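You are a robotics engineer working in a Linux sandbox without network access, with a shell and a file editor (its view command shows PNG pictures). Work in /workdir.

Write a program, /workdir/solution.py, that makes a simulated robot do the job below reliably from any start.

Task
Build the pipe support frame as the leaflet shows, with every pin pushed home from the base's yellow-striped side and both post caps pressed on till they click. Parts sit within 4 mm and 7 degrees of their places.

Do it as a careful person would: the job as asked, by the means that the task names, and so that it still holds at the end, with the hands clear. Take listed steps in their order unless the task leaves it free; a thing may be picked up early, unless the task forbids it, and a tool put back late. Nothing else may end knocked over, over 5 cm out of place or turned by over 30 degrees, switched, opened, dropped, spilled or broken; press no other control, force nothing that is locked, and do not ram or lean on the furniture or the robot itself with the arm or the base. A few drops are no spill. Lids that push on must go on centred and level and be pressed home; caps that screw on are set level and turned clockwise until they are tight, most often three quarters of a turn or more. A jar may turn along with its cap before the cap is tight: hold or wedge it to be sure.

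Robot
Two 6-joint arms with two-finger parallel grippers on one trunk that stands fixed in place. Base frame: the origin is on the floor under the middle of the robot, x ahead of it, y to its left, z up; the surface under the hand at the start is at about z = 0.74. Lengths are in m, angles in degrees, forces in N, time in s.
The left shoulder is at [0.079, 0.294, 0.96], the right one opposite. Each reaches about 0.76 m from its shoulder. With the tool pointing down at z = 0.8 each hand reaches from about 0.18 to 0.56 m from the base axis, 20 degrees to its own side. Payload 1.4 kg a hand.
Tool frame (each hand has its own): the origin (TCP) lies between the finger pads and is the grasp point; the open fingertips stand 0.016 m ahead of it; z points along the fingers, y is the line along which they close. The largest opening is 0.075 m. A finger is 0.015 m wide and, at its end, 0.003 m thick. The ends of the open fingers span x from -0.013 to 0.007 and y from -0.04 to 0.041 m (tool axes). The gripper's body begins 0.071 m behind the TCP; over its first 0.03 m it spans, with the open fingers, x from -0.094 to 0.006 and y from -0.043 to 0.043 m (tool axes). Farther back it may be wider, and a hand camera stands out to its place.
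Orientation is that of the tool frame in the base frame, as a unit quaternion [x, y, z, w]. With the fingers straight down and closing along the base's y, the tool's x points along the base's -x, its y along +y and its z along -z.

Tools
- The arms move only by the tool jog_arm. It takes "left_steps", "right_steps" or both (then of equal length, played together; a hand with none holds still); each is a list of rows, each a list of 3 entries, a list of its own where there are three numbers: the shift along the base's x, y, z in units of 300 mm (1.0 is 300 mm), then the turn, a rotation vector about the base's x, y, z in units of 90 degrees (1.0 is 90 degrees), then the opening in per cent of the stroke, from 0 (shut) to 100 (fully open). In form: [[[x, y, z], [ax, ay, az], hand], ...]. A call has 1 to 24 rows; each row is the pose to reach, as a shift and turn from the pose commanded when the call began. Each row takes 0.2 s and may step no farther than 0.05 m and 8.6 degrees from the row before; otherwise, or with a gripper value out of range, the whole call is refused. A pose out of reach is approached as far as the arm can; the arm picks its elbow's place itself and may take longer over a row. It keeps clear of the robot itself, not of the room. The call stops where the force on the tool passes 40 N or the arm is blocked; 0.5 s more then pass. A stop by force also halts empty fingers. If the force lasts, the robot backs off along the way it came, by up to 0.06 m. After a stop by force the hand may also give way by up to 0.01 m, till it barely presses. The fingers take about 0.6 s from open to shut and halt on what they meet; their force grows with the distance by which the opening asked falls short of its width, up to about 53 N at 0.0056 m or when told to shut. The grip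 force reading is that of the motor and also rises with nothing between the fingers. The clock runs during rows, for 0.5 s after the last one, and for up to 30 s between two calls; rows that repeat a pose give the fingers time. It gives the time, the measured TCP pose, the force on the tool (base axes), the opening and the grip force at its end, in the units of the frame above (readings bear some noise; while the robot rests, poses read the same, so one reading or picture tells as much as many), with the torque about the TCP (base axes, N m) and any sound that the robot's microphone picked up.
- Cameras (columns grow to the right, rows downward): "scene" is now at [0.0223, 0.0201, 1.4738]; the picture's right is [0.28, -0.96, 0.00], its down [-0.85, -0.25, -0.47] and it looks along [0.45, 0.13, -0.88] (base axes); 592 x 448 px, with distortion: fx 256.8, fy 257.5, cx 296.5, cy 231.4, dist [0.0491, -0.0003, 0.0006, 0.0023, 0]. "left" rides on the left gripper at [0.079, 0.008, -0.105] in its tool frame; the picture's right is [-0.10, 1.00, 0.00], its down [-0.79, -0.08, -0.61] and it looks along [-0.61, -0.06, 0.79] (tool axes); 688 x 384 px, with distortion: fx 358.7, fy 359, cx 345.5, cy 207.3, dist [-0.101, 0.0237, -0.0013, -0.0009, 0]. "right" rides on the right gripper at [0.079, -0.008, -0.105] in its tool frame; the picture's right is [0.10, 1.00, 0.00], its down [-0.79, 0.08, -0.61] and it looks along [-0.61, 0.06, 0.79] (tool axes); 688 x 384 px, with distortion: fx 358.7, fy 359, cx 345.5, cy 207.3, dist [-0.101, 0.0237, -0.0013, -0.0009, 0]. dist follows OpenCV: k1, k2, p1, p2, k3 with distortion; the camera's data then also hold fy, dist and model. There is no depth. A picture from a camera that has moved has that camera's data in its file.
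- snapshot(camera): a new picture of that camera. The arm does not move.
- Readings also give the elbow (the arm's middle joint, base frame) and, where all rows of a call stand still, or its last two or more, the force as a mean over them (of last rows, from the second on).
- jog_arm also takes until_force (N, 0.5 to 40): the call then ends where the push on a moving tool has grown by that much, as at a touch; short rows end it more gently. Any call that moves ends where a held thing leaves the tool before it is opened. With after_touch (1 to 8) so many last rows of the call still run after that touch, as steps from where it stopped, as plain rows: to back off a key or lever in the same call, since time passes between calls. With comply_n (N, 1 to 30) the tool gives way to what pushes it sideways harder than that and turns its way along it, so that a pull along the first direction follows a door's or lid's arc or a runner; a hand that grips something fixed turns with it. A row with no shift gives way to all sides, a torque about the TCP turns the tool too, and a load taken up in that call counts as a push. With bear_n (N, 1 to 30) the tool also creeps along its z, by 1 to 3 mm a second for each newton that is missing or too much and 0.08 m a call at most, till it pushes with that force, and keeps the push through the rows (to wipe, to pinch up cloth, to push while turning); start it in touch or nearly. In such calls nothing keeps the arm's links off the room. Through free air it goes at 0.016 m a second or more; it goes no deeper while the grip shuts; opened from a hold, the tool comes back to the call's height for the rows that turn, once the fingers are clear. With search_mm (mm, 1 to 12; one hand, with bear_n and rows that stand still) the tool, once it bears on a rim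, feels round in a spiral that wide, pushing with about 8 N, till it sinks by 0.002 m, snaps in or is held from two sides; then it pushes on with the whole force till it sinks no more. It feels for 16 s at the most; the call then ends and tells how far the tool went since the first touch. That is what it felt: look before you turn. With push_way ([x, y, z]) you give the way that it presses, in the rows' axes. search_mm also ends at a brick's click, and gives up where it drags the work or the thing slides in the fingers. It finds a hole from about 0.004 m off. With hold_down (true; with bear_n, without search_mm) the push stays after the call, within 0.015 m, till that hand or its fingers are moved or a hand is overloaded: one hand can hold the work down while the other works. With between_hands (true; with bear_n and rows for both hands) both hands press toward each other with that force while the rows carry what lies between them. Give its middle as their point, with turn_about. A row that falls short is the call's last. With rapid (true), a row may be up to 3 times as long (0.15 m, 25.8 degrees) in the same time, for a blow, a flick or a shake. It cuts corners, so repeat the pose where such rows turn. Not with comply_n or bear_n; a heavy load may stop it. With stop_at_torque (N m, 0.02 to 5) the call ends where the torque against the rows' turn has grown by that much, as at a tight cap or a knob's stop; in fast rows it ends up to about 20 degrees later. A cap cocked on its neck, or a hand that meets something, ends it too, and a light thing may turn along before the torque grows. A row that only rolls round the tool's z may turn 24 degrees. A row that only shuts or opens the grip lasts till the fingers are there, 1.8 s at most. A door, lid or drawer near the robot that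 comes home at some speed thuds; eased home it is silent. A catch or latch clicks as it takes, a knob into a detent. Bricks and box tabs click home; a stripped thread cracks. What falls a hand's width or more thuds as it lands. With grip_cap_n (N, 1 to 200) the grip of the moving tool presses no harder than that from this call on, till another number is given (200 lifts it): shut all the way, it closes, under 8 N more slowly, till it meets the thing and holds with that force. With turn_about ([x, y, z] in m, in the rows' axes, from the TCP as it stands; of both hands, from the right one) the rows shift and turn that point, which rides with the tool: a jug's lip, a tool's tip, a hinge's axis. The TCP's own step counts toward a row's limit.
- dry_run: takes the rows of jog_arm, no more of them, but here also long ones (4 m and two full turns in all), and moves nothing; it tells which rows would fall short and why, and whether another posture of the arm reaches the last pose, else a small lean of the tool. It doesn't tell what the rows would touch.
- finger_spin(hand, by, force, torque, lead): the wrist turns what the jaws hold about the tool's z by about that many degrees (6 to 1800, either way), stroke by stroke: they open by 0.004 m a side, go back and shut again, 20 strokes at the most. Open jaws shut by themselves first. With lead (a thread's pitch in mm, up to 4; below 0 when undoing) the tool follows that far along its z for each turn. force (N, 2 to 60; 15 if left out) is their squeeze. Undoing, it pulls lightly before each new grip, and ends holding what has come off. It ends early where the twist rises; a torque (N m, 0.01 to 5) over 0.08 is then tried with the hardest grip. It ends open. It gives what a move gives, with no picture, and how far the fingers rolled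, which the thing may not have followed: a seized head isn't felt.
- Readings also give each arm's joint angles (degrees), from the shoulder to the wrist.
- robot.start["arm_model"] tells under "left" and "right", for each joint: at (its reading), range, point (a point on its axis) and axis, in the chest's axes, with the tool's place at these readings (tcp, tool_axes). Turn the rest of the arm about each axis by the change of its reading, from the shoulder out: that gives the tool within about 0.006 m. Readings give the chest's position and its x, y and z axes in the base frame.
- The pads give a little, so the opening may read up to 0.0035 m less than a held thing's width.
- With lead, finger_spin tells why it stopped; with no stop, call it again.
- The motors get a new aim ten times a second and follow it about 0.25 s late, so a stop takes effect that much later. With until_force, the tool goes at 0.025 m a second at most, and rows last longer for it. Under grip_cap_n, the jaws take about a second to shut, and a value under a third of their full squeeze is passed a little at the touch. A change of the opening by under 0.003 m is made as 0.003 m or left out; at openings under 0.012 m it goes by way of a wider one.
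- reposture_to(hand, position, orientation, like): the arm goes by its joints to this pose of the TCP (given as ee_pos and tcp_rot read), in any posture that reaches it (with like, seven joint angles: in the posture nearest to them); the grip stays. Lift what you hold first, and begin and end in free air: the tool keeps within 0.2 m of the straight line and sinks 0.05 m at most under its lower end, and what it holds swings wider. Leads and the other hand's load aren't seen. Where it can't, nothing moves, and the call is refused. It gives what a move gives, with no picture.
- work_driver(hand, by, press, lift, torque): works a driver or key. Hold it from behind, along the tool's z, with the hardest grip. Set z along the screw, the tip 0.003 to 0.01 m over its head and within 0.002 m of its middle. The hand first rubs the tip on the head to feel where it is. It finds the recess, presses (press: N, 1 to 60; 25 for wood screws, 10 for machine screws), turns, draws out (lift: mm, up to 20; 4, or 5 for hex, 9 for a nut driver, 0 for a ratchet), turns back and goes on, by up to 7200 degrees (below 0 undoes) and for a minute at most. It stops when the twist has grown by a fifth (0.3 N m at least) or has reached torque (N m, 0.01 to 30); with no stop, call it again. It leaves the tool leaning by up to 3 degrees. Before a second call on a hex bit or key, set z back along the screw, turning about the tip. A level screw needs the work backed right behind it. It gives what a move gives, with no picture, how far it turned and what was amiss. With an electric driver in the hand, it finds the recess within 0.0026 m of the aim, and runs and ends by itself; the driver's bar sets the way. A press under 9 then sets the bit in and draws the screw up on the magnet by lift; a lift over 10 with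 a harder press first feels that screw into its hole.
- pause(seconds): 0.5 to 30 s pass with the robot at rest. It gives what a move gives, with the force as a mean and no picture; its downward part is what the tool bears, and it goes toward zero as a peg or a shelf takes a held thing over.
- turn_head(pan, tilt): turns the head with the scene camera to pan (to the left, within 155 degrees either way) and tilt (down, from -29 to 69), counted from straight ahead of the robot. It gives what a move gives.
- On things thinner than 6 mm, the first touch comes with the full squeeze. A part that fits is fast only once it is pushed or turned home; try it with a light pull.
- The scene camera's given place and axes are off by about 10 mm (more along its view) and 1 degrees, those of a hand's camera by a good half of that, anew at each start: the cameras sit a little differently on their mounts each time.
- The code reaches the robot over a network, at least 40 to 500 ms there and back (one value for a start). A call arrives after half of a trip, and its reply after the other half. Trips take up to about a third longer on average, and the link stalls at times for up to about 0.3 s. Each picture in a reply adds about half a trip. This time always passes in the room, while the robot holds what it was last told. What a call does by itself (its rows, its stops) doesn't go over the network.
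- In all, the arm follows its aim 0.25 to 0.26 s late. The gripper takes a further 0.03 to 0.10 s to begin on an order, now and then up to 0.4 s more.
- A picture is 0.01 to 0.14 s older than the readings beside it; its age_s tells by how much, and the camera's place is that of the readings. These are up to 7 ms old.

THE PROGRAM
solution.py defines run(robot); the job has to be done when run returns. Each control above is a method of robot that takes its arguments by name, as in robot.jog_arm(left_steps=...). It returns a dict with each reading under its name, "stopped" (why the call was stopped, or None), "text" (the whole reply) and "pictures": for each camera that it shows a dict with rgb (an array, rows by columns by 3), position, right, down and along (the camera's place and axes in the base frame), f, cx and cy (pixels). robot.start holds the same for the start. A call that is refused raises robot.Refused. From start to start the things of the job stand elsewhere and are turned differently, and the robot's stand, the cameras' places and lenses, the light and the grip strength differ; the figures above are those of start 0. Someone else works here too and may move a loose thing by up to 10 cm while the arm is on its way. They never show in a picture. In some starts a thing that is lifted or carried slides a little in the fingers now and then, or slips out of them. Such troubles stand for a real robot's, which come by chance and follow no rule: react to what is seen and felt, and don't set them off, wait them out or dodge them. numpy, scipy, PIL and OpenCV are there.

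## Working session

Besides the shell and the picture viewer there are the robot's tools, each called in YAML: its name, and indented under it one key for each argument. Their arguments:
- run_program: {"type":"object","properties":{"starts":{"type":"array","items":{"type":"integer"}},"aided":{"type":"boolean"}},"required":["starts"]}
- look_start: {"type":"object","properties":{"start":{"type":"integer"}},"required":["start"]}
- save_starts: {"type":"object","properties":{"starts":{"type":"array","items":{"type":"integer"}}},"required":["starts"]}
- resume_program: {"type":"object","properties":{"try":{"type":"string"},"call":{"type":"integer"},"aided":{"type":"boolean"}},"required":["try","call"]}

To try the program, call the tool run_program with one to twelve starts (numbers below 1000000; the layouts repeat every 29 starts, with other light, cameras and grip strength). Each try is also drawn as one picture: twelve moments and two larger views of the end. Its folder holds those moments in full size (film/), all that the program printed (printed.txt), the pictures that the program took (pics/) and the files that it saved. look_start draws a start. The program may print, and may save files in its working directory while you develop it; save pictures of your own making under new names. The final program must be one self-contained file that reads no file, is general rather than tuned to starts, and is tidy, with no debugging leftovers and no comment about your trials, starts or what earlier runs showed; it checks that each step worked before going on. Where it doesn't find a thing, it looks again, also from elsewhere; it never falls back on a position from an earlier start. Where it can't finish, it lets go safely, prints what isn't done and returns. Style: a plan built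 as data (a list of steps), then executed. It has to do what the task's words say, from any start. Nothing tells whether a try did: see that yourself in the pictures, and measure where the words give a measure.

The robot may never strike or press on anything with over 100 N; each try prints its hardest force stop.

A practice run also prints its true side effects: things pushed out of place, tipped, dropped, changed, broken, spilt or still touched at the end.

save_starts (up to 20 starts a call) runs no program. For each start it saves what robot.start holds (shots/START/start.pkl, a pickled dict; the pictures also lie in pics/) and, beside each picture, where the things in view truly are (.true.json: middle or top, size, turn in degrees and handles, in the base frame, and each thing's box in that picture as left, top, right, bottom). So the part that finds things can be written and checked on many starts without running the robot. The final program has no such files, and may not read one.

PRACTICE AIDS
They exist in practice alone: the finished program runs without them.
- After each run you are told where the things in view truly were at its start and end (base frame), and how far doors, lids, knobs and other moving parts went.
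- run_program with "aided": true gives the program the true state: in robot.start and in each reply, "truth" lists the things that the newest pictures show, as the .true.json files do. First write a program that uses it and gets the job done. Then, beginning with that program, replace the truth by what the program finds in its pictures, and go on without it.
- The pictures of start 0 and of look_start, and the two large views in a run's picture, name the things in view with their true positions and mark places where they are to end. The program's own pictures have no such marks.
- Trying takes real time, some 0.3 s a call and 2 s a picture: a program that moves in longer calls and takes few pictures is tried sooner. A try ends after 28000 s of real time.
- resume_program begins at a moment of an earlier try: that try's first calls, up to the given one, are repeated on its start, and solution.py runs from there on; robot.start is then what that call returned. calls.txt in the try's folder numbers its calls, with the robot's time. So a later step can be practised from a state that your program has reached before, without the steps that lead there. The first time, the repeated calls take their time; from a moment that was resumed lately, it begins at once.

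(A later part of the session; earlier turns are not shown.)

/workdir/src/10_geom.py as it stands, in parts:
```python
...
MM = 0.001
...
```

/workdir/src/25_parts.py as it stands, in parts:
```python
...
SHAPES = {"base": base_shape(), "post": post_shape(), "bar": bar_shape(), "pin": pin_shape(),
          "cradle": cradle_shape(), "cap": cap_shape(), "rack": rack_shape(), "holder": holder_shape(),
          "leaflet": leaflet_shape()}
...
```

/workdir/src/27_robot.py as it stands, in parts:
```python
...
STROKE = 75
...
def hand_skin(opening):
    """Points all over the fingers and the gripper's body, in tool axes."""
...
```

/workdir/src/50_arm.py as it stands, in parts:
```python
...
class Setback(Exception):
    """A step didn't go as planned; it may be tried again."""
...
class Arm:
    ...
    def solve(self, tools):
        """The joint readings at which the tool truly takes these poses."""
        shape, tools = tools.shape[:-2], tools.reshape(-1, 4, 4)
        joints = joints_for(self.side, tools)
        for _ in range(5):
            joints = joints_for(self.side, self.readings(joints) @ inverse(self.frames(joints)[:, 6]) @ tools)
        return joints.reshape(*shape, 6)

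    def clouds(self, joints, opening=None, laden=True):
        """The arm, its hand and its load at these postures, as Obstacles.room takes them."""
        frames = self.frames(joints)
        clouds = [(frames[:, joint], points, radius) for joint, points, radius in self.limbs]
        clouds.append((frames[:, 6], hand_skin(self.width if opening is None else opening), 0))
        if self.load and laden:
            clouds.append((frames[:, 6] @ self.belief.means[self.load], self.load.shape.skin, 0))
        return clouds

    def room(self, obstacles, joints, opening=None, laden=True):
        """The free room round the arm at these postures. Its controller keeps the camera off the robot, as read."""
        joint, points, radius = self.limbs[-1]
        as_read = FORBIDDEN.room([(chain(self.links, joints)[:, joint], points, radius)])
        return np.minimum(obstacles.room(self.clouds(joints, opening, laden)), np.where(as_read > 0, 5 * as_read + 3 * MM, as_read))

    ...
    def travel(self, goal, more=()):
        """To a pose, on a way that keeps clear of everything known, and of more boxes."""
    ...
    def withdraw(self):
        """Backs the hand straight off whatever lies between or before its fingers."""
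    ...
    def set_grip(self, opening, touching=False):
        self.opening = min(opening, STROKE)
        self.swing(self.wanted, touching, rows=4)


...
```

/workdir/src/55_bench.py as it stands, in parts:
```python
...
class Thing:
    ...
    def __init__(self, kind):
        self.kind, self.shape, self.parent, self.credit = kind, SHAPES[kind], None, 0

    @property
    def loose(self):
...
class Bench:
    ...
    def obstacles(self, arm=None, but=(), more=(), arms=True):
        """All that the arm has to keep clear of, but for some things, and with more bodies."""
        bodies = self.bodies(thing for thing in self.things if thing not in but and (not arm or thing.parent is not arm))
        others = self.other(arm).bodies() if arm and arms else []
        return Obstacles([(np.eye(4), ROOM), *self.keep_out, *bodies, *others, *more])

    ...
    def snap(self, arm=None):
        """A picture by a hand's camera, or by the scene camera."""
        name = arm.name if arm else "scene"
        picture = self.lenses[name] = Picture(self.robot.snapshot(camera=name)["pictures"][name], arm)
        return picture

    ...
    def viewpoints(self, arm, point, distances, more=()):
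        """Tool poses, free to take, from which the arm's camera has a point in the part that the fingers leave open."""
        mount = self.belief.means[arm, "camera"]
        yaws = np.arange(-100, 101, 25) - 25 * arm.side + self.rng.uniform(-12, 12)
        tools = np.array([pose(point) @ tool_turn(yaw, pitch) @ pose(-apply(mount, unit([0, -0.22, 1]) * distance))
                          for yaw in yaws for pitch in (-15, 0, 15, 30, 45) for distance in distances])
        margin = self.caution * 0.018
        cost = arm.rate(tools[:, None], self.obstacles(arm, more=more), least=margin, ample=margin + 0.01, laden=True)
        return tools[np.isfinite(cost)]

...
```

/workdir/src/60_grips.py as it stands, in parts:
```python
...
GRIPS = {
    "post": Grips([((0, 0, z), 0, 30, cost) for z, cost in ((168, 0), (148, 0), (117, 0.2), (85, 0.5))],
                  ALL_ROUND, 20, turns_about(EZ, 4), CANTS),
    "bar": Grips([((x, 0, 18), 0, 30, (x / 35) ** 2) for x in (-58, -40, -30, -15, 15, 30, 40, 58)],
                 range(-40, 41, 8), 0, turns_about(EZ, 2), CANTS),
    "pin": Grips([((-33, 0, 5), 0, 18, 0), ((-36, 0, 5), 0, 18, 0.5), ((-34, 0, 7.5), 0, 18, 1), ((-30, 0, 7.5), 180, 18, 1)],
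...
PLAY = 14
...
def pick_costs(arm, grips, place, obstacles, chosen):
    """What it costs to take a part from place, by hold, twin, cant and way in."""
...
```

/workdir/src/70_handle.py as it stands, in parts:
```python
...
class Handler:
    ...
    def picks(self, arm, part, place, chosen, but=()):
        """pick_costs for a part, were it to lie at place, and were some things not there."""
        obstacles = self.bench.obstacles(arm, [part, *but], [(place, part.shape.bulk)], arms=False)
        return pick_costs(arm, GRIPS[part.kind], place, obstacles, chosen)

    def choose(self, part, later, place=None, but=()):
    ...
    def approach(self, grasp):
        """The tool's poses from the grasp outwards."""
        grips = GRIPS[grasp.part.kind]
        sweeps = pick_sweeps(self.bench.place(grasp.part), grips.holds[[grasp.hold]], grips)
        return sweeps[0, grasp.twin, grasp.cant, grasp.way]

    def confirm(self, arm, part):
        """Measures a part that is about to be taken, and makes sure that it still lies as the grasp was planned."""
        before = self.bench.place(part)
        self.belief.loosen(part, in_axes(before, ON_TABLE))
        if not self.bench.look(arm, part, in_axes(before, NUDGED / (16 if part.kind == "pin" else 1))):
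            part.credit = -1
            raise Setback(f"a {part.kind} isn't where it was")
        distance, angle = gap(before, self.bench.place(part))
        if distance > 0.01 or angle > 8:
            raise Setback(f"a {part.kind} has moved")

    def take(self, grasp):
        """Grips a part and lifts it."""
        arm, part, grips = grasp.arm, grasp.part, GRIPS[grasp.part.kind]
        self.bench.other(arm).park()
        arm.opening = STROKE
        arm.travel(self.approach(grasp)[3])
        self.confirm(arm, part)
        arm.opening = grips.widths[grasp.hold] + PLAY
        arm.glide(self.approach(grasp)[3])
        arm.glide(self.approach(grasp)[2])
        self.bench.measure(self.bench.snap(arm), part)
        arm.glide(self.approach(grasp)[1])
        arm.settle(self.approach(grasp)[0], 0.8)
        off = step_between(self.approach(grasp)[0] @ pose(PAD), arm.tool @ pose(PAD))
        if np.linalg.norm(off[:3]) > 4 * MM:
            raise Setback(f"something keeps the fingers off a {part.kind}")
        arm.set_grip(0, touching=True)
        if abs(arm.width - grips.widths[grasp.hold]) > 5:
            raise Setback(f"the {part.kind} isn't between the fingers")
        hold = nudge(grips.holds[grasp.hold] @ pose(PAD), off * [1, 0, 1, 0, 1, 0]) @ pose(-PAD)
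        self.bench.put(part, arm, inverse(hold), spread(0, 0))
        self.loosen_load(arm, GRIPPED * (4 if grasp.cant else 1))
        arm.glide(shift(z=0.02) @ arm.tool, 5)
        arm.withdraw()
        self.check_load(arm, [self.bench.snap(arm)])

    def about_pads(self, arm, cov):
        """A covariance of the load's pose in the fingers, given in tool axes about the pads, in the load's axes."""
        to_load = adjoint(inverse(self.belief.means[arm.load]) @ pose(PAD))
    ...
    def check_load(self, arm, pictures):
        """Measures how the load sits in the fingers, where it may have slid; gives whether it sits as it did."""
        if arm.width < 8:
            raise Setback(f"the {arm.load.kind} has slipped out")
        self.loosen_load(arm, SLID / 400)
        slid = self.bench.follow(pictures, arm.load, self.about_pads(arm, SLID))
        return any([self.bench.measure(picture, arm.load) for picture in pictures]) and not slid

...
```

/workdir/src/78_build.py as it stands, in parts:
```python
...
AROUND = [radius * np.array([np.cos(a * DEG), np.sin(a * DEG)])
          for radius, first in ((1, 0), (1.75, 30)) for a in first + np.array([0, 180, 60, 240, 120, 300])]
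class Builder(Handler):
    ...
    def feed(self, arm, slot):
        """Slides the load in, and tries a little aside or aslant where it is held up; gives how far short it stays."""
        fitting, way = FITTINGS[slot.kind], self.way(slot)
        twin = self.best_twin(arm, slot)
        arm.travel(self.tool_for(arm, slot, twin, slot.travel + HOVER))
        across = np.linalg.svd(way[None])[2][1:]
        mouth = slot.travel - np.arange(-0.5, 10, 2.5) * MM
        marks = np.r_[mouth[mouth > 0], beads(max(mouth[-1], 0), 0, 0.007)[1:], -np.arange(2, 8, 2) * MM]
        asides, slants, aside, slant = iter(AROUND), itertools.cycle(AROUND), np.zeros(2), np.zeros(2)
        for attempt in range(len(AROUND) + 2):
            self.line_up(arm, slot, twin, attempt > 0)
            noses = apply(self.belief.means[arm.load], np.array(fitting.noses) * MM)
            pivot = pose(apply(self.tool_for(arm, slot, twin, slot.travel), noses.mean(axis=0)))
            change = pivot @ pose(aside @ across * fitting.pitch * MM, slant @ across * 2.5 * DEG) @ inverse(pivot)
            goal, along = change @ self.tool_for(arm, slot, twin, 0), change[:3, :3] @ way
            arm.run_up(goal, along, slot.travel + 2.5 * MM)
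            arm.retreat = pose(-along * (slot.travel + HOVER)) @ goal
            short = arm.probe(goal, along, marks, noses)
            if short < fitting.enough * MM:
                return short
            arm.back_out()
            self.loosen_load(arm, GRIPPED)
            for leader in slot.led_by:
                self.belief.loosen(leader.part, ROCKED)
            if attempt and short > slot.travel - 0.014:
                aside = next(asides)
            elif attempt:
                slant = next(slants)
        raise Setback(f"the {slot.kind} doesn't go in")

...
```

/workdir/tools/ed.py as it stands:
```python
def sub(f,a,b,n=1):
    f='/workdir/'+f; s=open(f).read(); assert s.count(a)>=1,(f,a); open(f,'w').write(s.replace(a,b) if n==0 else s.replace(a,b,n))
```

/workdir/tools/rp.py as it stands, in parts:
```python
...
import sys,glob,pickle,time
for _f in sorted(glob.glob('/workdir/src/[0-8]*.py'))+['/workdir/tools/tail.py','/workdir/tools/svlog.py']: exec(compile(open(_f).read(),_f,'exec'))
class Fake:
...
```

```bash
cd /workdir; cat > /tmp/e.py <<'E'
import sys; sys.path.insert(0,'/workdir/tools')
from ed import sub
sub('src/78_build.py','asides, slants, aside, slant = iter(AROUND), itertools.cycle(AROUND),','asides, slants, aside, slant = itertools.cycle(AROUND), itertools.cycle(AROUND),')
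sub('src/50_arm.py','hand_skin(self.width if opening is None else opening)','hand_skin(opening or max(self.width, self.opening))')
sub('src/55_bench.py','''self.obstacles(arm, more=more), least=margin, ample=margin + 0.01, laden=True)''','''self.obstacles(arm, more=more), STROKE, least=margin, ample=margin + 0.01)''')
sub('src/55_bench.py','''        self.kind, self.shape, self.parent, self.credit = kind, SHAPES[kind], None, 0
''','''        self.kind, self.shape, self.parent, self.credit = kind, SHAPES[kind], None, 0
        self.tried = []
''')
sub('src/70_handle.py','''        return pick_costs(arm, GRIPS[part.kind], place, obstacles, chosen)
''','''        grips = GRIPS[part.kind]
        costs, tools = pick_costs(arm, grips, place, obstacles, chosen), grips.twins @ grips.holds[:, None]
        for tool in (tool for hand, tool in part.tried if hand is arm):
            costs += 2 * np.exp(-(((tools - tool) * [2, 2, 2, 40]) ** 2).sum(axis=(2, 3)))[..., None, None]
        return costs
''')
sub('src/70_handle.py','''"""pick_costs for a part, were it to lie at place, and were some things not there."""''','''"""pick_costs for a part, were it to lie at place and some things not there. Holds that have failed cost more."""''')
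sub('src/70_handle.py','''        arm.opening = STROKE
        arm.travel(self.approach(grasp)[3])
        self.confirm(arm, part)
        arm.opening = grips.widths[grasp.hold] + PLAY
''','''        part.tried.append((arm, grips.twins[grasp.twin] @ grips.holds[grasp.hold]))
        arm.opening = STROKE
        if arm.room(self.bench.obstacles(arm), arm.solve(self.approach(grasp)[3:]))[0] < 8 * MM:
            arm.set_grip(grips.widths[grasp.hold] + PLAY)
        arm.travel(self.approach(grasp)[3])
        self.confirm(arm, part)
        arm.opening = grips.widths[grasp.hold] + PLAY
''')
sub('src/70_handle.py','''        arm.withdraw()
        self.check_load(arm, [self.bench.snap(arm)])

    def about''','''        arm.withdraw()
        self.check_load(arm, [self.bench.snap(arm)])
        part.tried.pop()

    def about''')
sub('src/70_handle.py','''            raise Setback(f"a {part.kind} has moved")''','''            part.tried = []
            raise Setback(f"a {part.kind} has moved")''')
E
tools/py /tmp/e.py; cat src/75_base.py; cat src/45_space.py | sed -n 1,91p
```

```text
# ---------------------------------------------------------------- sliding the base into a good place

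SOCKET_HOLDS = [(side, shift(side * POST_X * MM, 0, 0.046) @ tool_turn(turn, lean) @ pose(-PAD), ((lean - 10) / 40) ** 2)
                for side in (-1, 1) for turn in (0, 90, 180, 270) for lean in (-10, 10, 30, 45)]
SOCKET_OPENING = 2 * SOCKET_HALF + 20
FOOTPRINT = np.array([((-140, 140), (-55, 55), (0, 200))]) * MM
WORK_AREA = np.array([((-170, 170), (-120, 100), (0, 200))]) * MM


def flat_pose(x, y, yaw):
    return shift(x, y, TABLE) @ spin(EZ, yaw)


def flat_line(*corners):
    """Poses on the table through some corners (x, y, yaw), close together."""
    legs = [np.linspace(a, b, 2 + int(np.linalg.norm((b - a) / [0.012, 0.012, 6])))[1:]
            for a, b in zip(np.array(corners), np.array(corners[1:]))]
    return np.array([flat_pose(*point) for point in np.vstack([corners[:1], *legs])])


def beads_of(arm, joints):
    """Balls that cover an arm and its hand at each posture: their middles and their radii."""
    frames = arm.frames(joints)
    hand = [(6, np.array([(x, y, z) for x in (-70, -15) for y in (-22, 22) for z in (-65,)] + [(-15, 0, -15)]) * MM, 0.036)]
    parts = [(joint, points[::2], radius) for joint, points, radius in arm.limbs] + hand
    middles = [points @ np.swapaxes(frames[:, joint, :3, :3], 1, 2) + frames[:, joint, None, :3, 3] for joint, points, _ in parts]
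    return np.hstack(middles), np.hstack([[radius] * len(points) for _, points, radius in parts])


@dataclass
class Haul:
    """A stretch of the base's way, with each arm's hold in the base's axes."""
    path: np.ndarray
    holds: dict


class Mover:
    """Slides the heavy base over the table, one hand on each socket."""

    def __init__(self, bench, base):
        self.bench, self.base = bench, base

    def hauls(self, path):
        """Splits a way into the fewest stretches that the hands can do without a new grip, or gives None."""
        obstacles = self.bench.obstacles(but=[self.base, *(thing for thing in self.bench.things if thing.loose)])
        tools = path @ np.array([hold for _, hold, _ in SOCKET_HOLDS])[:, None]
        sweeps = np.stack([tools, shift(z=0.035) @ tools], axis=2).reshape(-1, 2, 4, 4)
        left, right = self.bench.arms
        costs = [arm.rate(sweeps, obstacles, SOCKET_OPENING, 0.012, 0.03).reshape(tools.shape[:2]) for arm in (left, right)]
        balls = [[beads_of(arm, arm.solve(run)) if np.isfinite(cost).any() else None for run, cost in zip(tools, rated)]
                 for arm, rated in zip((left, right), costs)]
        pairs = {}
        for (i, a), (j, b) in itertools.product(enumerate(SOCKET_HOLDS), repeat=2):
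            cost = costs[0][i] + costs[1][j] + a[2] + b[2]
            live = np.isfinite(cost)
            if a[0] != b[0] and live.any():
                (here, near), (there, far) = balls[0][i], balls[1][j]
                apart = (np.linalg.norm(here[live, :, None] - there[live, None], axis=3) - near[:, None] - far).min(axis=(1, 2))
                cost[live] += np.where(apart > 0.025, np.clip(2 - apart / 0.03, 0, None), np.inf)
                pairs[i, j] = cost
        best = {0: (0, [])}
        for start in range(len(path) - 1):
            for (i, j), cost in pairs.items() if start in best else ():
                worst = np.maximum.accumulate(cost[start:])
                for end in start + 1 + np.flatnonzero(np.isfinite(worst[1:])):
                    total = best[start][0] + 5 + worst[end - start]
                    if total < best.get(end, (np.inf,))[0]:
                        haul = Haul(path[start:end + 1], {left: SOCKET_HOLDS[i][1], right: SOCKET_HOLDS[j][1]})
                        best[end] = total, best[start][1] + [haul]
        return best.get(len(path) - 1, (np.inf, None))

    def plan(self, goal):
        """The hauls that bring the base to goal (x, y, yaw), turning it on a free patch where need be."""
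        place = self.bench.place(self.base)
        start = np.array([*place[:2, 3], heading(place)])
        least = min(0.012, self.bench.gap_to_fixtures(self.base, place) - 2 * MM)
        turn, ways = wrap(goal[2] - start[2]), []
        for yaw in start[2] + np.array([turn, turn - 360 * np.sign(turn)][:1 + (abs(turn) > 120)]):
            end = (*goal[:2], yaw)
            ways.append(flat_line(start, end))
            for x, y in itertools.product((0.34, 0.37, 0.4, 0.43), goal[1] + np.array([-0.06, -0.03, 0, 0.03, 0.06])):
                ways.append(flat_line(start, (x, y, start[2]), (x, y, yaw), end))
        ways = [(len(path) / 8 + 2 * len(self.bench.loose_in([(step, FOOTPRINT) for step in path])), path) for path in ways
                if self.bench.gap_to_fixtures(self.base, path) > least]
        plans = []
        for cost, path in sorted(ways, key=lambda way: way[0]):
            more, hauls = self.hauls(path)
            if hauls:
                plans.append((cost + more, hauls))
            if len(plans) == 3:
                break
        if not plans:
            raise Setback("the hands can't bring the base into place")
        return min(plans, key=lambda plan: plan[0])[1]

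    def swept(self, hauls):
        """The boxes that the base and the hands pass through."""
        bodies = [(step, FOOTPRINT) for haul in hauls for step in haul.path]
        for haul in hauls:
            for arm, hold in haul.holds.items():
                bodies += arm.swept(haul.path[::2] @ hold)
        return bodies

    def felt(self, haul):
        """The base's pose on the table, (x, y, yaw), as the hands that hold it tell."""
        own = np.array([apply(hold, PAD) for hold in haul.holds.values()])
        pads = np.array([apply(arm.tool, PAD) for arm in haul.holds])
        yaw = (np.arctan2(*(pads[1] - pads[0])[1::-1]) - np.arctan2(*(own[1] - own[0])[1::-1])) / DEG
        return np.array([*pads.mean(axis=0)[:2], yaw])

    def lead(self, haul, path):
        self.bench.jog({arm: arm.solve(path @ hold) for arm, hold in haul.holds.items()}, touching=True)

    def haul(self, haul):
        """Grips both sockets, slides the base along a stretch, and lets go."""
        bench, base = self.bench, self.base
        for arm in bench.arms:
            arm.park()
        for arm, hold in haul.holds.items():
            arm.opening = STROKE
            arm.travel(shift(z=0.035) @ bench.place(base) @ hold)
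            self.find_again(arm)
        for arm, hold in haul.holds.items():
            arm.opening = SOCKET_OPENING
            arm.retreat = shift(z=0.035) @ bench.place(base) @ hold
            arm.glide(arm.retreat)
            arm.settle(bench.place(base) @ hold, 1.5)
        for arm in haul.holds:
            arm.set_grip(0, touching=True)
            if abs(arm.width - 2 * SOCKET_HALF) > 5:
                raise Setback("the fingers miss the base's socket")
        path = haul.path.copy()
        fade = np.linspace(1, 0, len(path))[:, None] * step_between(path[0], bench.place(base))
        path = np.array([nudge(step, off) for step, off in zip(path, fade)])
        try:
            self.lead(haul, np.array([step for a, b in zip(path, path[1:]) for step in line_between(a, b, 7, 3.1)]))
            aim = path[-1]
            for _ in range(4):
                miss = step_between(flat_pose(*self.felt(haul)), path[-1]) * [1, 1, 0, 0, 0, 1]
                if np.linalg.norm(miss[:3]) < 3 * MM and abs(miss[5]) < 1.5 * DEG:
                    break
                aim, before = nudge(aim, 0.8 * miss), aim
                self.lead(haul, line_between(before, aim, 4, 2))
        finally:
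            place = flat_pose(*self.felt(haul))
            bench.put(base, None, place, spread((4, 4, 0.2), (0.05, 0.05, 2)))
            self.lead(haul, np.array([place] * 3))
            for arm in haul.holds:
                arm.set_grip(SOCKET_OPENING)
                arm.glide(shift(z=0.035) @ arm.tool)
                arm.retreat = None
        for arm in haul.holds:
            arm.set_grip(STROKE)
            bench.look(arm, base, NUDGED / 9)

    def find_again(self, arm):
        before = self.bench.place(self.base)
        if not self.bench.look(arm, self.base, NUDGED / 4) or gap(before, self.bench.place(self.base))[0] > 0.02:
            self.base.credit = 0
            raise Setback("the base isn't where it was")


# ---------------------------------------------------------------- keeping clear

FAR = 0.05


class Obstacles:
    """Boxes, given as pairs of a pose and the limits of some boxes in its axes."""

    def __init__(self, bodies):
        bodies = [(np.eye(4), np.zeros((0, 3, 2))), *bodies]
        self.into = np.concatenate([inverse(place @ shifts(bulk.mean(axis=2))) for place, bulk in bodies])[:, :3]
        self.halves = np.concatenate([np.diff(bulk)[..., 0] / 2 for _, bulk in bodies])

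    @staticmethod
    def _depth(local, halves):
        over = np.abs(local) - halves
        return np.sqrt((np.maximum(over, 0) ** 2).sum(axis=-2)) + np.minimum(over.max(axis=-2), 0)

    def room(self, clouds):
        """The least distance (FAR at most) for each posture of some clouds: (frames, points, radius)."""
        least = np.full(len(clouds[0][0]), FAR)
        for frames, points, radius in clouds:
            middle = (points.min(axis=0) + points.max(axis=0)) / 2
            reach = np.linalg.norm(points - middle, axis=1).max() + radius + FAR
            near = self._depth(self.into @ (frames @ np.r_[middle, 1]).T, self.halves[..., None]) < reach
            points = np.vstack([points.T, np.ones(len(points))]).astype(np.float32)
            boxes, postures = np.nonzero(near)
            for first in range(0, len(boxes), 500):
                b, p = boxes[first:first + 500], postures[first:first + 500]
                local = (self.into[b] @ frames[p]).astype(np.float32) @ points
                depth = self._depth(local, self.halves[b, :, None].astype(np.float32))
                np.minimum.at(least, p, depth.min(axis=1) - radius)
        return least


def joint_line(a, b, pitch):
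    """Postures from a to b, both included, between which no part of the arm moves much over pitch."""
    return np.linspace(a, b, 2 + int(np.linalg.norm((b - a) * LEVERS) / pitch))


def way_out(posture, room, rng):
    """A trail of postures that leads from a tight place to where there is more room(postures)."""
    trail, best = [posture], room(posture[None])[0]
    for step in np.geomspace(0.004, 0.02, 12):
        if best > 0.03:
            break
        near = trail[-1] + step * unit(rng.normal(size=(40, 6))) / LEVERS
        rooms = np.where(joint_slack(near) > 1, room(near), -1)
        if rooms.max() > best:
            trail, best = trail + [near[rooms.argmax()]], rooms.max()
    return np.array(trail)


def find_route(start, goal, hints, spare, rng):
    """Corners of a short path in joint angles along which spare(postures) stays positive, or None.

    Where a leg turns out to be barred, all legs that pass close by that spot become dearer.
    """
    if spare(joint_line(start, goal, 0.01)).min() > 0:
        return [goal]
    along = np.clip(rng.uniform(-0.4, 1.4, size=(400, 1)), 0, 1)
    nodes = np.vstack([hints, start + along * (goal - start)
                       + rng.normal(size=(400, 6)) * rng.choice([8, 16, 28], size=(400, 1))])
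    nodes = nodes[joint_slack(nodes) > 1]
    nodes = np.vstack([start, goal, nodes[spare(nodes) > 0]])
    squares = (((nodes[:, None] - nodes) * LEVERS) ** 2).sum(axis=2) + 1e-9
    lengths, checked = squares ** 0.6 + 0.03, set()
    while len(checked) < 300:
        distance, before = dijkstra(lengths, indices=1, return_predecessors=True)
        if np.isinf(distance[0]):
            return None
        route = [0]
        while route[-1] != 1:
            route.append(before[route[-1]])
        for a, b in zip(route, route[1:]):
            if (a, b) not in checked:
                checked.add((a, b))
                leg = joint_line(nodes[a], nodes[b], 0.01)
                spares = spare(leg)
                if spares.min() <= 0:
                    away = (((nodes - leg[spares.argmin()]) * LEVERS) ** 2).sum(axis=1)
                    ahead = (away[:, None] - away + squares) / 2
                    share = np.clip(ahead / squares, 0, 1)
                    lengths += 0.08 * np.exp(-(away[:, None] - 2 * share * ahead + share ** 2 * squares) / 0.07 ** 2)
                    lengths[a, b] = lengths[b, a] = np.inf
                    break
        else:
            return list(nodes[route[1:]])
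    return None
```

```bash
cd /workdir; tools/dv
```

```text
(no output)
```

run_program:
  starts: [174,177,189,150,151,153]
  aided: true

```text
start 174: the program ran to its end; ended at 1326 s after 841 calls; force stops 0; side effects: none; picture: runs/020_start174/film.png
truly, at the start (base frame, m): frame base middle [0.394, 0.111, 0.768], turned -85.0 degrees; frame post middle [0.61, 0.326, 0.835], turned -10.0 degrees; frame pin middle [0.338, 0.432, 0.763], turned -90.0 degrees; frame pin middle [0.338, 0.38, 0.763], turned -90.0 degrees; frame pin middle [0.338, 0.328, 0.763], turned -90.0 degrees; frame crossbar middle [0.22, 0.391, 0.755], turned -92.0 degrees; pipe cradle middle [0.5, 0.008, 0.755], turned -98.0 degrees; frame post middle [0.277, 0.049, 0.835], turned -22.0 degrees; frame pin middle [0.338, -0.168, 0.763], turned -90.0 degrees; frame pin middle [0.338, -0.22, 0.763], turned -90.0 degrees; frame pin middle [0.338, -0.272, 0.763], turned -90.0 degrees; frame crossbar middle [0.192, -0.169, 0.755], turned -87.0 degrees; pipe cradle middle [0.494, -0.285, 0.755], turned 135.0 degrees; post cap middle [0.512, 0.415, 0.751], turned 144.0 degrees; post cap middle [0.291, -0.071, 0.751], turned 92.0 degrees; leaflet middle [0.689, 0.051, 0.873], turned -99.0 degrees
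truly, at the end (base frame, m): frame base middle [0.395, 0.111, 0.768], turned -85.0 degrees; frame post middle [0.402, 0.011, 0.847], turned 5.0 degrees; frame pin middle [0.395, 0.011, 0.887], turned -95.0 degrees; frame pin middle [0.379, 0.21, 0.887], turned -96.0 degrees; frame pin middle [0.394, 0.01, 0.816], turned -83.0 degrees; frame crossbar middle [0.394, 0.111, 0.836], turned 95.0 degrees; pipe cradle middle [0.5, 0.008, 0.755], turned -98.0 degrees; frame post middle [0.387, 0.21, 0.847], turned 5.0 degrees; frame pin middle [0.374, 0.21, 0.782], turned -77.0 degrees; frame pin middle [0.389, 0.01, 0.781], turned -78.0 degrees; frame pin middle [0.379, 0.21, 0.816], turned -85.0 degrees; frame crossbar middle [0.192, -0.169, 0.755], turned -87.0 degrees; pipe cradle middle [0.395, 0.111, 0.854], turned -85.0 degrees; post cap middle [0.499, 0.509, 0.751], turned 141.0 degrees; post cap middle [0.291, -0.071, 0.751], turned 92.0 degrees; lock bolt middle [0.262, 0.644, 0.772], turned -90.0 degrees
survey [-5.  3. -0.] 23 pics 
[456] lower crossbar: something keeps the fingers off a bar
[830] upper crossbar: no bar can be taken
[841] Not done: upper crossbar; cradle on the upper crossbar; cap o
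cpu 139 calls 841

start 177: the program ran to its end; ended at 1897 s after 1159 calls; force stops 0; side effects: none; picture: runs/020_start177/film.png
truly, at the start (base frame, m): frame base middle [0.396, -0.061, 0.768], turned -177.0 degrees; frame post middle [0.406, 0.112, 0.835], turned -54.0 degrees; frame pin middle [0.338, 0.282, 0.763], turned -90.0 degrees; frame pin middle [0.338, 0.23, 0.763], turned -90.0 degrees; frame pin middle [0.338, 0.178, 0.763], turned -90.0 degrees; frame crossbar middle [0.213, 0.237, 0.755], turned -104.0 degrees; pipe cradle middle [0.56, 0.385, 0.755], turned 43.0 degrees; frame post middle [0.497, -0.392, 0.835], turned -138.0 degrees; frame pin middle [0.338, -0.318, 0.763], turned -90.0 degrees; frame pin middle [0.338, -0.37, 0.763], turned -90.0 degrees; frame pin middle [0.338, -0.422, 0.763], turned -90.0 degrees; frame crossbar middle [0.212, -0.317, 0.755], turned -90.0 degrees; post cap middle [0.599, 0.209, 0.751], turned 120.0 degrees; post cap middle [0.514, -0.163, 0.751], turned 118.0 degrees; lock bolt middle [0.262, 0.494, 0.772], turned -90.0 degrees; lock bolt middle [0.328, 0.494, 0.772], turned -90.0 degrees
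truly, at the end (base frame, m): frame base middle [0.447, -0.099, 0.768], turned -85.0 degrees; frame post middle [0.437, 0.0, 0.847], turned 6.0 degrees; frame pin middle [0.43, -0.001, 0.886], turned -83.0 degrees; frame pin middle [0.43, 0.0, 0.816], turned -85.0 degrees; frame pin middle [0.425, -0.001, 0.782], turned -94.0 degrees; frame crossbar middle [0.447, -0.099, 0.906], turned 95.0 degrees; pipe cradle middle [0.447, -0.1, 0.854], turned -85.0 degrees; frame post middle [0.456, -0.199, 0.847], turned -85.0 degrees; frame pin middle [0.449, -0.199, 0.816], turned -86.0 degrees; frame pin middle [0.449, -0.199, 0.886], turned -86.0 degrees; frame pin middle [0.444, -0.2, 0.782], turned -78.0 degrees; frame crossbar middle [0.447, -0.1, 0.836], turned -85.0 degrees; pipe cradle middle [0.632, -0.382, 0.755], turned 155.0 degrees; post cap middle [0.599, 0.209, 0.751], turned 120.0 degrees; post cap middle [0.293, -0.237, 0.751], turned 90.0 degrees; lock bolt middle [0.262, 0.494, 0.772], turned -90.0 degrees
survey [ 4.  3. -0.] 36 pics MISS cradle [0.63, -0.38, 0.76]; cradle:1
[587] lower crossbar: something keeps the fingers off a bar
[998] cradle on the upper crossbar: no cradle is to be seen
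[1159] Not done: cradle on the upper crossbar; cap on the left post; fit the
cpu 334 calls 1159

start 189: the program ran to its end; ended at 1015 s after 600 calls; force stops 0; side effects: none; picture: runs/020_start189/film.png
truly, at the start (base frame, m): frame base middle [0.379, -0.108, 0.768], turned -92.0 degrees; frame post middle [0.379, 0.313, 0.761], turned 61.0 degrees; frame pin middle [0.306, 0.282, 0.758], turned -93.0 degrees; frame pin middle [0.338, 0.23, 0.763], turned -90.0 degrees; frame pin middle [0.338, 0.178, 0.763], turned -90.0 degrees; frame crossbar middle [0.213, 0.248, 0.755], turned -79.0 degrees; pipe cradle middle [0.627, 0.232, 0.755], turned 138.0 degrees; frame post middle [0.631, -0.363, 0.835], turned 179.0 degrees; frame pin middle [0.338, -0.318, 0.763], turned -90.0 degrees; frame pin middle [0.338, -0.37, 0.763], turned -90.0 degrees; frame pin middle [0.338, -0.422, 0.763], turned -90.0 degrees; frame crossbar middle [0.229, -0.254, 0.755], turned -88.0 degrees; pipe cradle middle [0.234, -0.494, 0.755], turned -105.0 degrees; post cap middle [0.587, 0.358, 0.751], turned -99.0 degrees; post cap middle [0.481, -0.48, 0.751], turned 150.0 degrees; leaflet middle [0.672, -0.07, 0.873], turned -89.0 degrees
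truly, at the end (base frame, m): frame base middle [0.379, -0.108, 0.768], turned -92.0 degrees; frame post middle [0.376, -0.208, 0.847], turned 178.0 degrees; frame pin middle [0.306, 0.282, 0.758], turned -93.0 degrees; frame pin middle [0.338, 0.23, 0.763], turned -90.0 degrees; frame pin middle [0.338, 0.178, 0.763], turned -90.0 degrees; frame crossbar middle [0.213, 0.248, 0.755], turned -79.0 degrees; pipe cradle middle [0.627, 0.232, 0.755], turned 138.0 degrees; frame post middle [0.381, -0.009, 0.847], turned -91.0 degrees; frame pin middle [0.338, -0.318, 0.763], turned -90.0 degrees; frame pin middle [0.224, -0.056, 0.747], turned 1.0 degrees; frame pin middle [0.37, -0.008, 0.782], turned -92.0 degrees; frame crossbar middle [0.229, -0.254, 0.755], turned -88.0 degrees; pipe cradle middle [0.234, -0.494, 0.755], turned -105.0 degrees; post cap middle [0.587, 0.358, 0.751], turned -99.0 degrees; post cap middle [0.481, -0.48, 0.751], turned 150.0 degrees; lock bolt middle [0.262, 0.494, 0.772], turned -90.0 degrees
survey [-7.  7. -1.] 30 pics 
[390] pin at 30 right post: the left hand stops short
[600] Not done: pin at 30 right post; pin at 65 left po
cpu 141 calls 600

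start 150: the program ran to its end; ended at 644 s after 246 calls; force stops 0; side effects: none; picture: runs/020_start150/film.png
truly, at the start (base frame, m): frame base middle [0.371, 0.042, 0.768], turned -88.0 degrees; frame post middle [0.253, -0.049, 0.835], turned 22.0 degrees; frame pin middle [0.338, 0.382, 0.763], turned -90.0 degrees; frame pin middle [0.338, 0.33, 0.763], turned -90.0 degrees; frame pin middle [0.338, 0.278, 0.763], turned -90.0 degrees; frame crossbar middle [0.212, 0.308, 0.755], turned -82.0 degrees; pipe cradle middle [0.484, 0.444, 0.755], turned -131.0 degrees; frame post middle [0.51, -0.056, 0.835], turned -84.0 degrees; frame pin middle [0.338, -0.218, 0.763], turned -90.0 degrees; frame pin middle [0.338, -0.27, 0.763], turned -90.0 degrees; frame pin middle [0.338, -0.322, 0.763], turned -90.0 degrees; frame crossbar middle [0.215, -0.23, 0.755], turned -84.0 degrees; pipe cradle middle [0.605, -0.357, 0.755], turned -59.0 degrees; post cap middle [0.576, 0.376, 0.751], turned 32.0 degrees; post cap middle [0.438, -0.297, 0.751], turned 160.0 degrees; leaflet middle [0.69, 0.106, 0.873], turned -96.0 degrees
truly, at the end (base frame, m): frame base middle [0.371, 0.042, 0.768], turned -88.0 degrees; frame post middle [0.245, 0.002, 0.835], turned -1.0 degrees; frame pin middle [0.338, 0.382, 0.763], turned -90.0 degrees; frame pin middle [0.338, 0.33, 0.763], turned -90.0 degrees; frame pin middle [0.338, 0.278, 0.763], turned -90.0 degrees; frame crossbar middle [0.212, 0.308, 0.755], turned -82.0 degrees; pipe cradle middle [0.484, 0.444, 0.755], turned -131.0 degrees; frame post middle [0.58, -0.139, 0.835], turned -91.0 degrees; frame pin middle [0.338, -0.218, 0.763], turned -90.0 degrees; frame pin middle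 [0.338, -0.27, 0.763], turned -90.0 degrees; frame pin middle [0.338, -0.322, 0.763], turned -90.0 degrees; frame crossbar middle [0.215, -0.23, 0.755], turned -84.0 degrees; pipe cradle middle [0.605, -0.357, 0.755], turned -59.0 degrees; post cap middle [0.576, 0.376, 0.751], turned 32.0 degrees; post cap middle [0.438, -0.297, 0.751], turned 160.0 degrees; lock bolt middle [0.262, 0.594, 0.772], turned -90.0 degrees
[24] calibrate the arms: the left hand stops short
survey [13.  3. -0.] 26 pics cradle d7 y1 t0/0
[148] set the base: the base isn't where it was
[246] Not done: set the base; left post; right post; pin at 30 mm i
cpu 139 calls 246

start 151: the program ran to its end; ended at 1568 s after 963 calls; force stops 0; side effects: none; picture: runs/020_start151/film.png
truly, at the start (base frame, m): frame base middle [0.434, -0.081, 0.768], turned -99.0 degrees; frame post middle [0.547, 0.02, 0.835], turned 37.0 degrees; frame pin middle [0.388, 0.282, 0.763], turned -90.0 degrees; frame pin middle [0.388, 0.23, 0.763], turned -90.0 degrees; frame pin middle [0.388, 0.178, 0.763], turned -90.0 degrees; frame crossbar middle [0.248, 0.097, 0.755], turned -99.0 degrees; pipe cradle middle [0.544, 0.277, 0.755], turned 2.0 degrees; frame post middle [0.554, -0.187, 0.835], turned 140.0 degrees; frame pin middle [0.388, -0.318, 0.763], turned -90.0 degrees; frame pin middle [0.388, -0.37, 0.763], turned -90.0 degrees; frame pin middle [0.388, -0.422, 0.763], turned -90.0 degrees; frame crossbar middle [0.264, -0.356, 0.755], turned -74.0 degrees; pipe cradle middle [0.443, -0.494, 0.755], turned 2.0 degrees; post cap middle [0.607, 0.156, 0.751], turned 178.0 degrees; post cap middle [0.607, -0.358, 0.751], turned -89.0 degrees; lock bolt middle [0.312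, 0.494, 0.772], turned -90.0 degrees
truly, at the end (base frame, m): frame base middle [0.438, -0.1, 0.768], turned -81.0 degrees; frame post middle [0.423, -0.001, 0.847], turned -81.0 degrees; frame pin middle [0.416, -0.002, 0.816], turned -82.0 degrees; frame pin middle [0.41, -0.003, 0.781], turned -83.0 degrees; frame pin middle [0.416, -0.002, 0.886], turned -81.0 degrees; frame crossbar middle [0.438, -0.1, 0.906], turned -81.0 degrees; pipe cradle middle [0.439, -0.1, 0.924], turned -81.0 degrees; frame post middle [0.453, -0.199, 0.847], turned -171.0 degrees; frame pin middle [0.441, -0.201, 0.782], turned -71.0 degrees; frame pin middle [0.445, -0.2, 0.816], turned -81.0 degrees; frame pin middle [0.446, -0.2, 0.886], turned -81.0 degrees; frame crossbar middle [0.438, -0.1, 0.836], turned -81.0 degrees; pipe cradle middle [0.439, -0.1, 0.854], turned 99.0 degrees; post cap middle [0.423, -0.001, 0.945], turned 99.0 degrees; post cap middle [0.453, -0.199, 0.945], turned -81.0 degrees; lock bolt middle [0.312, 0.494, 0.772], turned -90.0 degrees
survey [-4.  5. -0.] 22 pics 
[963] The frame is built.
cpu 128 calls 963

start 153: the program ran to its end; ended at 1332 s after 915 calls; force stops 0; side effects: none; picture: runs/020_start153/film.png
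truly, at the start (base frame, m): frame base middle [0.357, -0.011, 0.768], turned -107.0 degrees; frame post middle [0.629, 0.226, 0.835], turned -159.0 degrees; frame pin middle [0.338, 0.332, 0.763], turned -90.0 degrees; frame pin middle [0.338, 0.28, 0.763], turned -90.0 degrees; frame pin middle [0.338, 0.228, 0.763], turned -90.0 degrees; frame crossbar middle [0.22, 0.294, 0.755], turned -79.0 degrees; pipe cradle middle [0.426, 0.465, 0.755], turned -161.0 degrees; frame post middle [0.581, -0.376, 0.835], turned 105.0 degrees; frame pin middle [0.338, -0.268, 0.763], turned -90.0 degrees; frame pin middle [0.338, -0.32, 0.763], turned -90.0 degrees; frame pin middle [0.338, -0.372, 0.763], turned -90.0 degrees; frame crossbar middle [0.218, -0.312, 0.755], turned -79.0 degrees; pipe cradle middle [0.481, -0.419, 0.755], turned -145.0 degrees; post cap middle [0.317, 0.396, 0.751], turned -83.0 degrees; post cap middle [0.46, -0.336, 0.751], turned 93.0 degrees; leaflet middle [0.633, -0.121, 0.873], turned -89.0 degrees
truly, at the end (base frame, m): frame base middle [0.441, -0.052, 0.768], turned -82.0 degrees; frame post middle [0.427, 0.046, 0.847], turned -172.0 degrees; frame pin middle [0.42, 0.045, 0.886], turned -80.0 degrees; frame pin middle [0.419, 0.046, 0.816], turned -83.0 degrees; frame pin middle [0.415, 0.045, 0.782], turned -90.0 degrees; frame crossbar middle [0.441, -0.053, 0.906], turned -82.0 degrees; pipe cradle middle [0.442, -0.053, 0.924], turned 98.0 degrees; frame post middle [0.455, -0.152, 0.847], turned 98.0 degrees; frame pin middle [0.447, -0.153, 0.816], turned -81.0 degrees; frame pin middle [0.447, -0.152, 0.886], turned -82.0 degrees; frame pin middle [0.442, -0.153, 0.781], turned -75.0 degrees; frame crossbar middle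 [0.441, -0.052, 0.836], turned -82.0 degrees; pipe cradle middle [0.442, -0.052, 0.854], turned -82.0 degrees; post cap middle [0.427, 0.046, 0.945], turned -172.0 degrees; post cap middle [0.455, -0.152, 0.945], turned 98.0 degrees; lock bolt middle [0.262, 0.544, 0.772], turned -90.0 degrees
survey [ 8. -2. -0.] 20 pics 
[915] The frame is built.
cpu 113 calls 915
```

```bash
cd /workdir; cat tools/n; echo ---174; tools/n 020_start174 440 475; tools/n 020_start174 740 841 | cut -c1-170 | tail -30; echo ---189;  tools/n 020_start189 370 440 | cut -c1-220
```

```text
#!/bin/bash
# tools/n RUNDIR from to [all]
if [ -z "$4" ]; then grep -v "   fit " /workdir/runs/$1/notes.txt; else cat /workdir/runs/$1/notes.txt; fi | awk -F'[][]' -v a=$2 -v b=$3 '($2>=a && $2<=b)' | cut -c1-170
---174
[440] !! ["left hand out of reach, approached as far as the arm can: row 2 (row 2: the arm would meet the robot's body; short by 0.006 m and 0.0 degrees)"]
[443] !! ["left hand out of reach, approached as far as the arm can: row 1 (row 1: the arm would meet the robot's body; short by 0.011 m and 0.0 degrees)"]
[445] !! ["left hand out of reach, approached as far as the arm can: row 1 (row 1: the arm would meet the robot's body; short by 0.009 m and 0.0 degrees)"]
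[447] !! ["left hand out of reach, approached as far as the arm can: row 1 (row 1: the arm would meet the robot's body; short by 0.008 m and 0.0 degrees)"]
[449] !! ["left hand out of reach, approached as far as the arm can: row 1 (row 1: the arm would meet the robot's body; short by 0.009 m and 0.0 degrees)"]
[451] !! ["left hand out of reach, approached as far as the arm can: row 1 (row 1: the arm would meet the robot's body; short by 0.008 m and 0.0 degrees)"]
[453] !! ["left hand out of reach, approached as far as the arm can: row 1 (row 1: the arm would meet the robot's body; short by 0.009 m and 0.0 degrees)"]
[455] !! ["left hand out of reach, approached as far as the arm can: row 1 (row 1: the arm would meet the robot's body; short by 0.008 m and 0.0 degrees)"]
[456] PRINT fit the lower crossbar: something keeps the fingers off a bar
[458] travel left [0.16, 0.5, 1.0]
[462]   review cap [0.515, 0.419, 0.74] 1 -> -1 [-0.14  1.  ]
[462]   search 462 cap new FOUND c0 [0.504, 0.516, 0.74] y45 t0 n119 sup 0.94 sur 2 col 0.76 sh 1.00 ok | [0.504, 0.508, 0.74] y60 t0 n119 sup 0.94 sur 4 col 0.76 sh 1.00
[462] peer_at cap [0.502, 0.514, 0.74]
[462] travel left [0.417, 0.587, 0.927]
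[464]   search 464 cap old none [0.848, 0.32, 0.74] y60 t0 n128 sup 0.21 sur 10 col 0.81 sh 0.80 no | [0.848, 0.308, 0.74] y60 t0 n128 sup 0.21 sur 10 col 0.81 sh 0.80 no
[464]   review cap [0.515, 0.419, 0.74] -1 -> -3 [-0.12  1.  ]
[464]   search 464 cap old FOUND c1 [0.504, 0.508, 0.74] y45 t0 n119 sup 0.85 sur 2 col 0.96 sh 1.00 ok | [0.504, 0.508, 0.74] y75 t0 n119 sup 0.85 sur 5 col 0.96 sh 1.00
[464] mount ======== lower crossbar
[464] take left bar cost 8.4 hold 5 [-58.   0.  18.] lean 0 twin 0 cant 2 way 0
[464] travel left [0.228, 0.33, 0.814]
[743] take left pin cost 1.4 hold 36 [-30.    0.    7.5] lean 30 twin 0 cant 0 way 0
[744] travel left [0.239, 0.503, 0.809]
[757]      truth-belief pin [ 1. -1. -1.] tilt 95 95.6 yaw -91.0 -92.0
[757] travel left [0.305, 0.013, 0.893]
[764]      truth-belief pin [-5. -3. -1.] tilt 88 89.6 yaw -90.0 -84.2
[767]      truth-belief pin [-4. -3. -1.] tilt 88 89.6 yaw -89.0 -83.8
[767]   doubts_at_mouth -> [0.56]
[793]   probe -> short -3.4 side [ 0.1 -1.2 -0.7]
[795] travel left [0.381, 0.041, 0.929]
[799]   inspect -> pin at 135 mm in the right post [1.5 0.1 3.9]
[799] travel left [0.16, 0.5, 1.0]
[803] travel right [0.325, 0.002, 0.894]
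[823]   probe -> short -4.1 side [ 0.1 -1.1  0.8]
[824]   lean -> 4 N read [-9.7, 1.4, 5.3] off [-1.1  1.1 -1.3 -0.  -0.1  0. ]
[826] travel right [0.388, -0.075, 0.948]
[830]   inspect -> pin at 135 mm in the right post [-0.   0.5  2.3]
[830] mount ======== upper crossbar
[830] PRINT fit the upper crossbar: no bar can be taken
[831] travel right [0.16, -0.5, 1.0]
[835] mount ======== upper crossbar
[835] PRINT fit the upper crossbar: no bar can be taken
[837] mount ======== upper crossbar
[837] PRINT fit the upper crossbar: no bar can be taken
[839] mount ======== upper crossbar
[839] PRINT fit the upper crossbar: no bar can be taken
[841] mount ======== upper crossbar
[841] PRINT fit the upper crossbar: no bar can be taken
[841] PRINT Not done: fit the upper crossbar; fit the cradle on the upper crossbar; fit the cap on the left post; fit the cap on the right post; check the pin at 30 mm in
---189
[386]      truth-belief pin [-5.  5. -1.] tilt 95 95.7 yaw 1.0 -0.4
[386] travel left [0.279, -0.201, 0.792]
[389] !! ["left hand out of reach, approached as far as the arm can: row 8 (row 8: the arm would meet the robot's body; short by 0.006 m and 1.0 degrees)"]
[390] PRINT fit the pin at 30 mm in the right post: the left hand stops short
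[391] set_down pin [0.23, -0.06, 0.747]
[391] travel left [0.23, -0.09, 0.784]
[395]      truth-belief pin [-7.  4. -1.] tilt 95 95.8 yaw 2.0 0.1
[402]   probe -> short -0.7 side [ 1.6 -0.2  0. ]
[407] travel left [0.16, 0.5, 1.0]
[414] mount ======== pin at 30 mm in the right post
[414] take left pin cost 1.8 hold 38 [-30.    0.    7.5] lean 10 twin 0 cant 0 way 0
[415] travel left [0.229, -0.092, 0.813]
[435]      truth-belief pin [-7.  5. -1.] tilt 95 95.7 yaw 3.0 0.7
[435] travel left [0.279, -0.201, 0.792]
[438] !! ["left hand out of reach, approached as far as the arm can: row 8 (row 8: the arm would meet the robot's body; short by 0.01 m and 1.0 degrees)"]
[439] PRINT fit the pin at 30 mm in the right post: the left hand stops short
[440] set_down pin [0.23, -0.06, 0.747]
[440] travel left [0.23, -0.09, 0.784]
```

```bash
cd /workdir; echo ---150; tools/n 020_start150 15 30 | cut -c1-220;  tools/n 020_start150 60 175 all | grep -v "fit.*\(pin\|rack\|holder\|bar\|cap\|cradle\|post\) " | grep -v "search.*\(pin\|rack\|holder\|bar\|cap\|cradle\|post\) " | cut -c1-220 | tail -50
```

```text
---150
[18] travel left [0.1, 0.435, 0.943]
[23] !! ["left hand out of reach, approached as far as the arm can: row 6 (row 6: the arm would meet the robot's body; short by 0.006 m and 7.0 degrees)"]
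[24] PRINT calibrate the arms: the left hand stops short
[26] travel left [0.16, 0.5, 1.0]
[29]   search 29 post new none [0.254, 0.235, 0.848] y-100 t120 n236 sup 0.58 sur 5 col 0.25 sh 0.30 no | [0.266, 0.183, 0.848] y-100 t120 n290 sup 0.59 sur 4 col 0.05 sh
[29] travel left [0.255, 0.199, 0.999]
[80] peer_at post [0.504, -0.058, 0.74]
[80] travel left [0.467, 0.076, 0.958]
[82]    fit 82 left base  n174 sup 0.77 sur 15.2 [ 2.4 -1.5 -0.3  0.2 -0.1  0. ]
[82] peer_at cradle [0.599, -0.356, 0.74]
[82] travel left [0.16, 0.5, 1.0]
[84] travel right [0.463, -0.396, 0.885]
[86] survey ['cradle d7 y1 t0/0']
[86]   ease -> [0.358, 0.041, 0.739] -88 inf
[86]   ease -> [0.445, 0.058, 0.74] -98 5.5
[86] take right post cost 0.5 hold 16 [  0.   0. 168.] lean 30 twin 0 cant 0 way 0
[86] travel right [0.47, -0.061, 0.956]
[101]      truth-belief post [13.  1. -1.] tilt 2 1.5 yaw -84.0 6.4
[101] set_down post [0.57, -0.14, 0.74]
[101] travel right [0.566, -0.14, 0.932]
[104]      truth-belief post [12.  2. -2.] tilt 1 1.2 yaw -91.0 -0.4
[110]   probe -> short 0.6 side [-0.1  1.2  0. ]
[114] take right post cost 0.5 hold 15 [  0.   0. 168.] lean 20 twin 1 cant 0 way 0
[114] travel right [0.248, -0.071, 0.961]
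[131]      truth-belief post [11.  3. -2.] tilt 1 0.7 yaw 22.0 111.9
[131] set_down post [0.23, 0.0, 0.74]
[131] travel right [0.23, -0.003, 0.933]
[133]      truth-belief post [12.  3. -1.] tilt 1 0.7 yaw 0.0 90.0
[140]   probe -> short -0.2 side [-0.8 -1.2  0. ]
[144] haul ======== [0.358, 0.041, 0.74] -88 to [0.445, 0.058, 0.74] -98
[144] travel right [0.16, -0.5, 1.0]
[146] travel left [0.353, 0.142, 0.826]
[148]    fit 148 left base  n236 sup 0.80 sur 43.6 [ 3.6 -5.7  0.1 -0.2  0.3 -0. ]
[148] PRINT set the base up with its striped side to the robot: the base isn't where it was
[150] travel left [0.16, 0.5, 1.0]
[153] peer_at base [0.358, 0.042, 0.739]
[153] travel left [0.312, 0.202, 0.84]
[157]   search 157 base old FOUND c1 [0.352, 0.04, 0.74] y-90 t0 n335 sup 0.74 sur 1 col 0.72 sh 0.89 ok | [0.352, 0.04, 0.74] y-95 t0 n335 sup 0.73 sur 3 col 0.72 sh 0.8
[157]   ease -> [0.35, 0.045, 0.74] -88 inf
[157]   ease -> [0.445, 0.059, 0.74] -98 5.6
[157] haul ======== [0.35, 0.045, 0.74] -88 to [0.445, 0.059, 0.74] -98
[157] travel left [0.16, 0.5, 1.0]
[160] travel left [0.345, 0.144, 0.827]
[162]    fit 162 left base  n273 sup 0.80 sur 32.5 [ 5.7  1.4 -0.1 -0.1  0.3  0.1]
[162] PRINT set the base up with its striped side to the robot: the base isn't where it was
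[164] travel left [0.16, 0.5, 1.0]
[167] peer_at base [0.35, 0.045, 0.74]
[167] travel left [0.343, 0.211, 0.841]
[170]   search 170 base old FOUND c1 [0.352, 0.056, 0.74] y-85 t0 n388 sup 0.76 sur 4 col 0.71 sh 0.83 ok | [0.352, 0.056, 0.74] y-90 t0 n388 sup 0.76 sur 4 col 0.71 sh 0
[170]   ease -> [0.351, 0.048, 0.74] -88 inf
[170]   ease -> [0.445, 0.06, 0.74] -98 5.5
[170] haul ======== [0.351, 0.048, 0.74] -88 to [0.445, 0.06, 0.74] -98
[170] travel left [0.16, 0.5, 1.0]
[172] travel left [0.346, 0.147, 0.827]
[174]    fit 174 left base  n257 sup 0.80 sur 54.6 [ 8.4 -0.2  0.  -0.2  0.3 -0.2]
[174] PRINT set the base up with its striped side to the robot: the base isn't where it was
```

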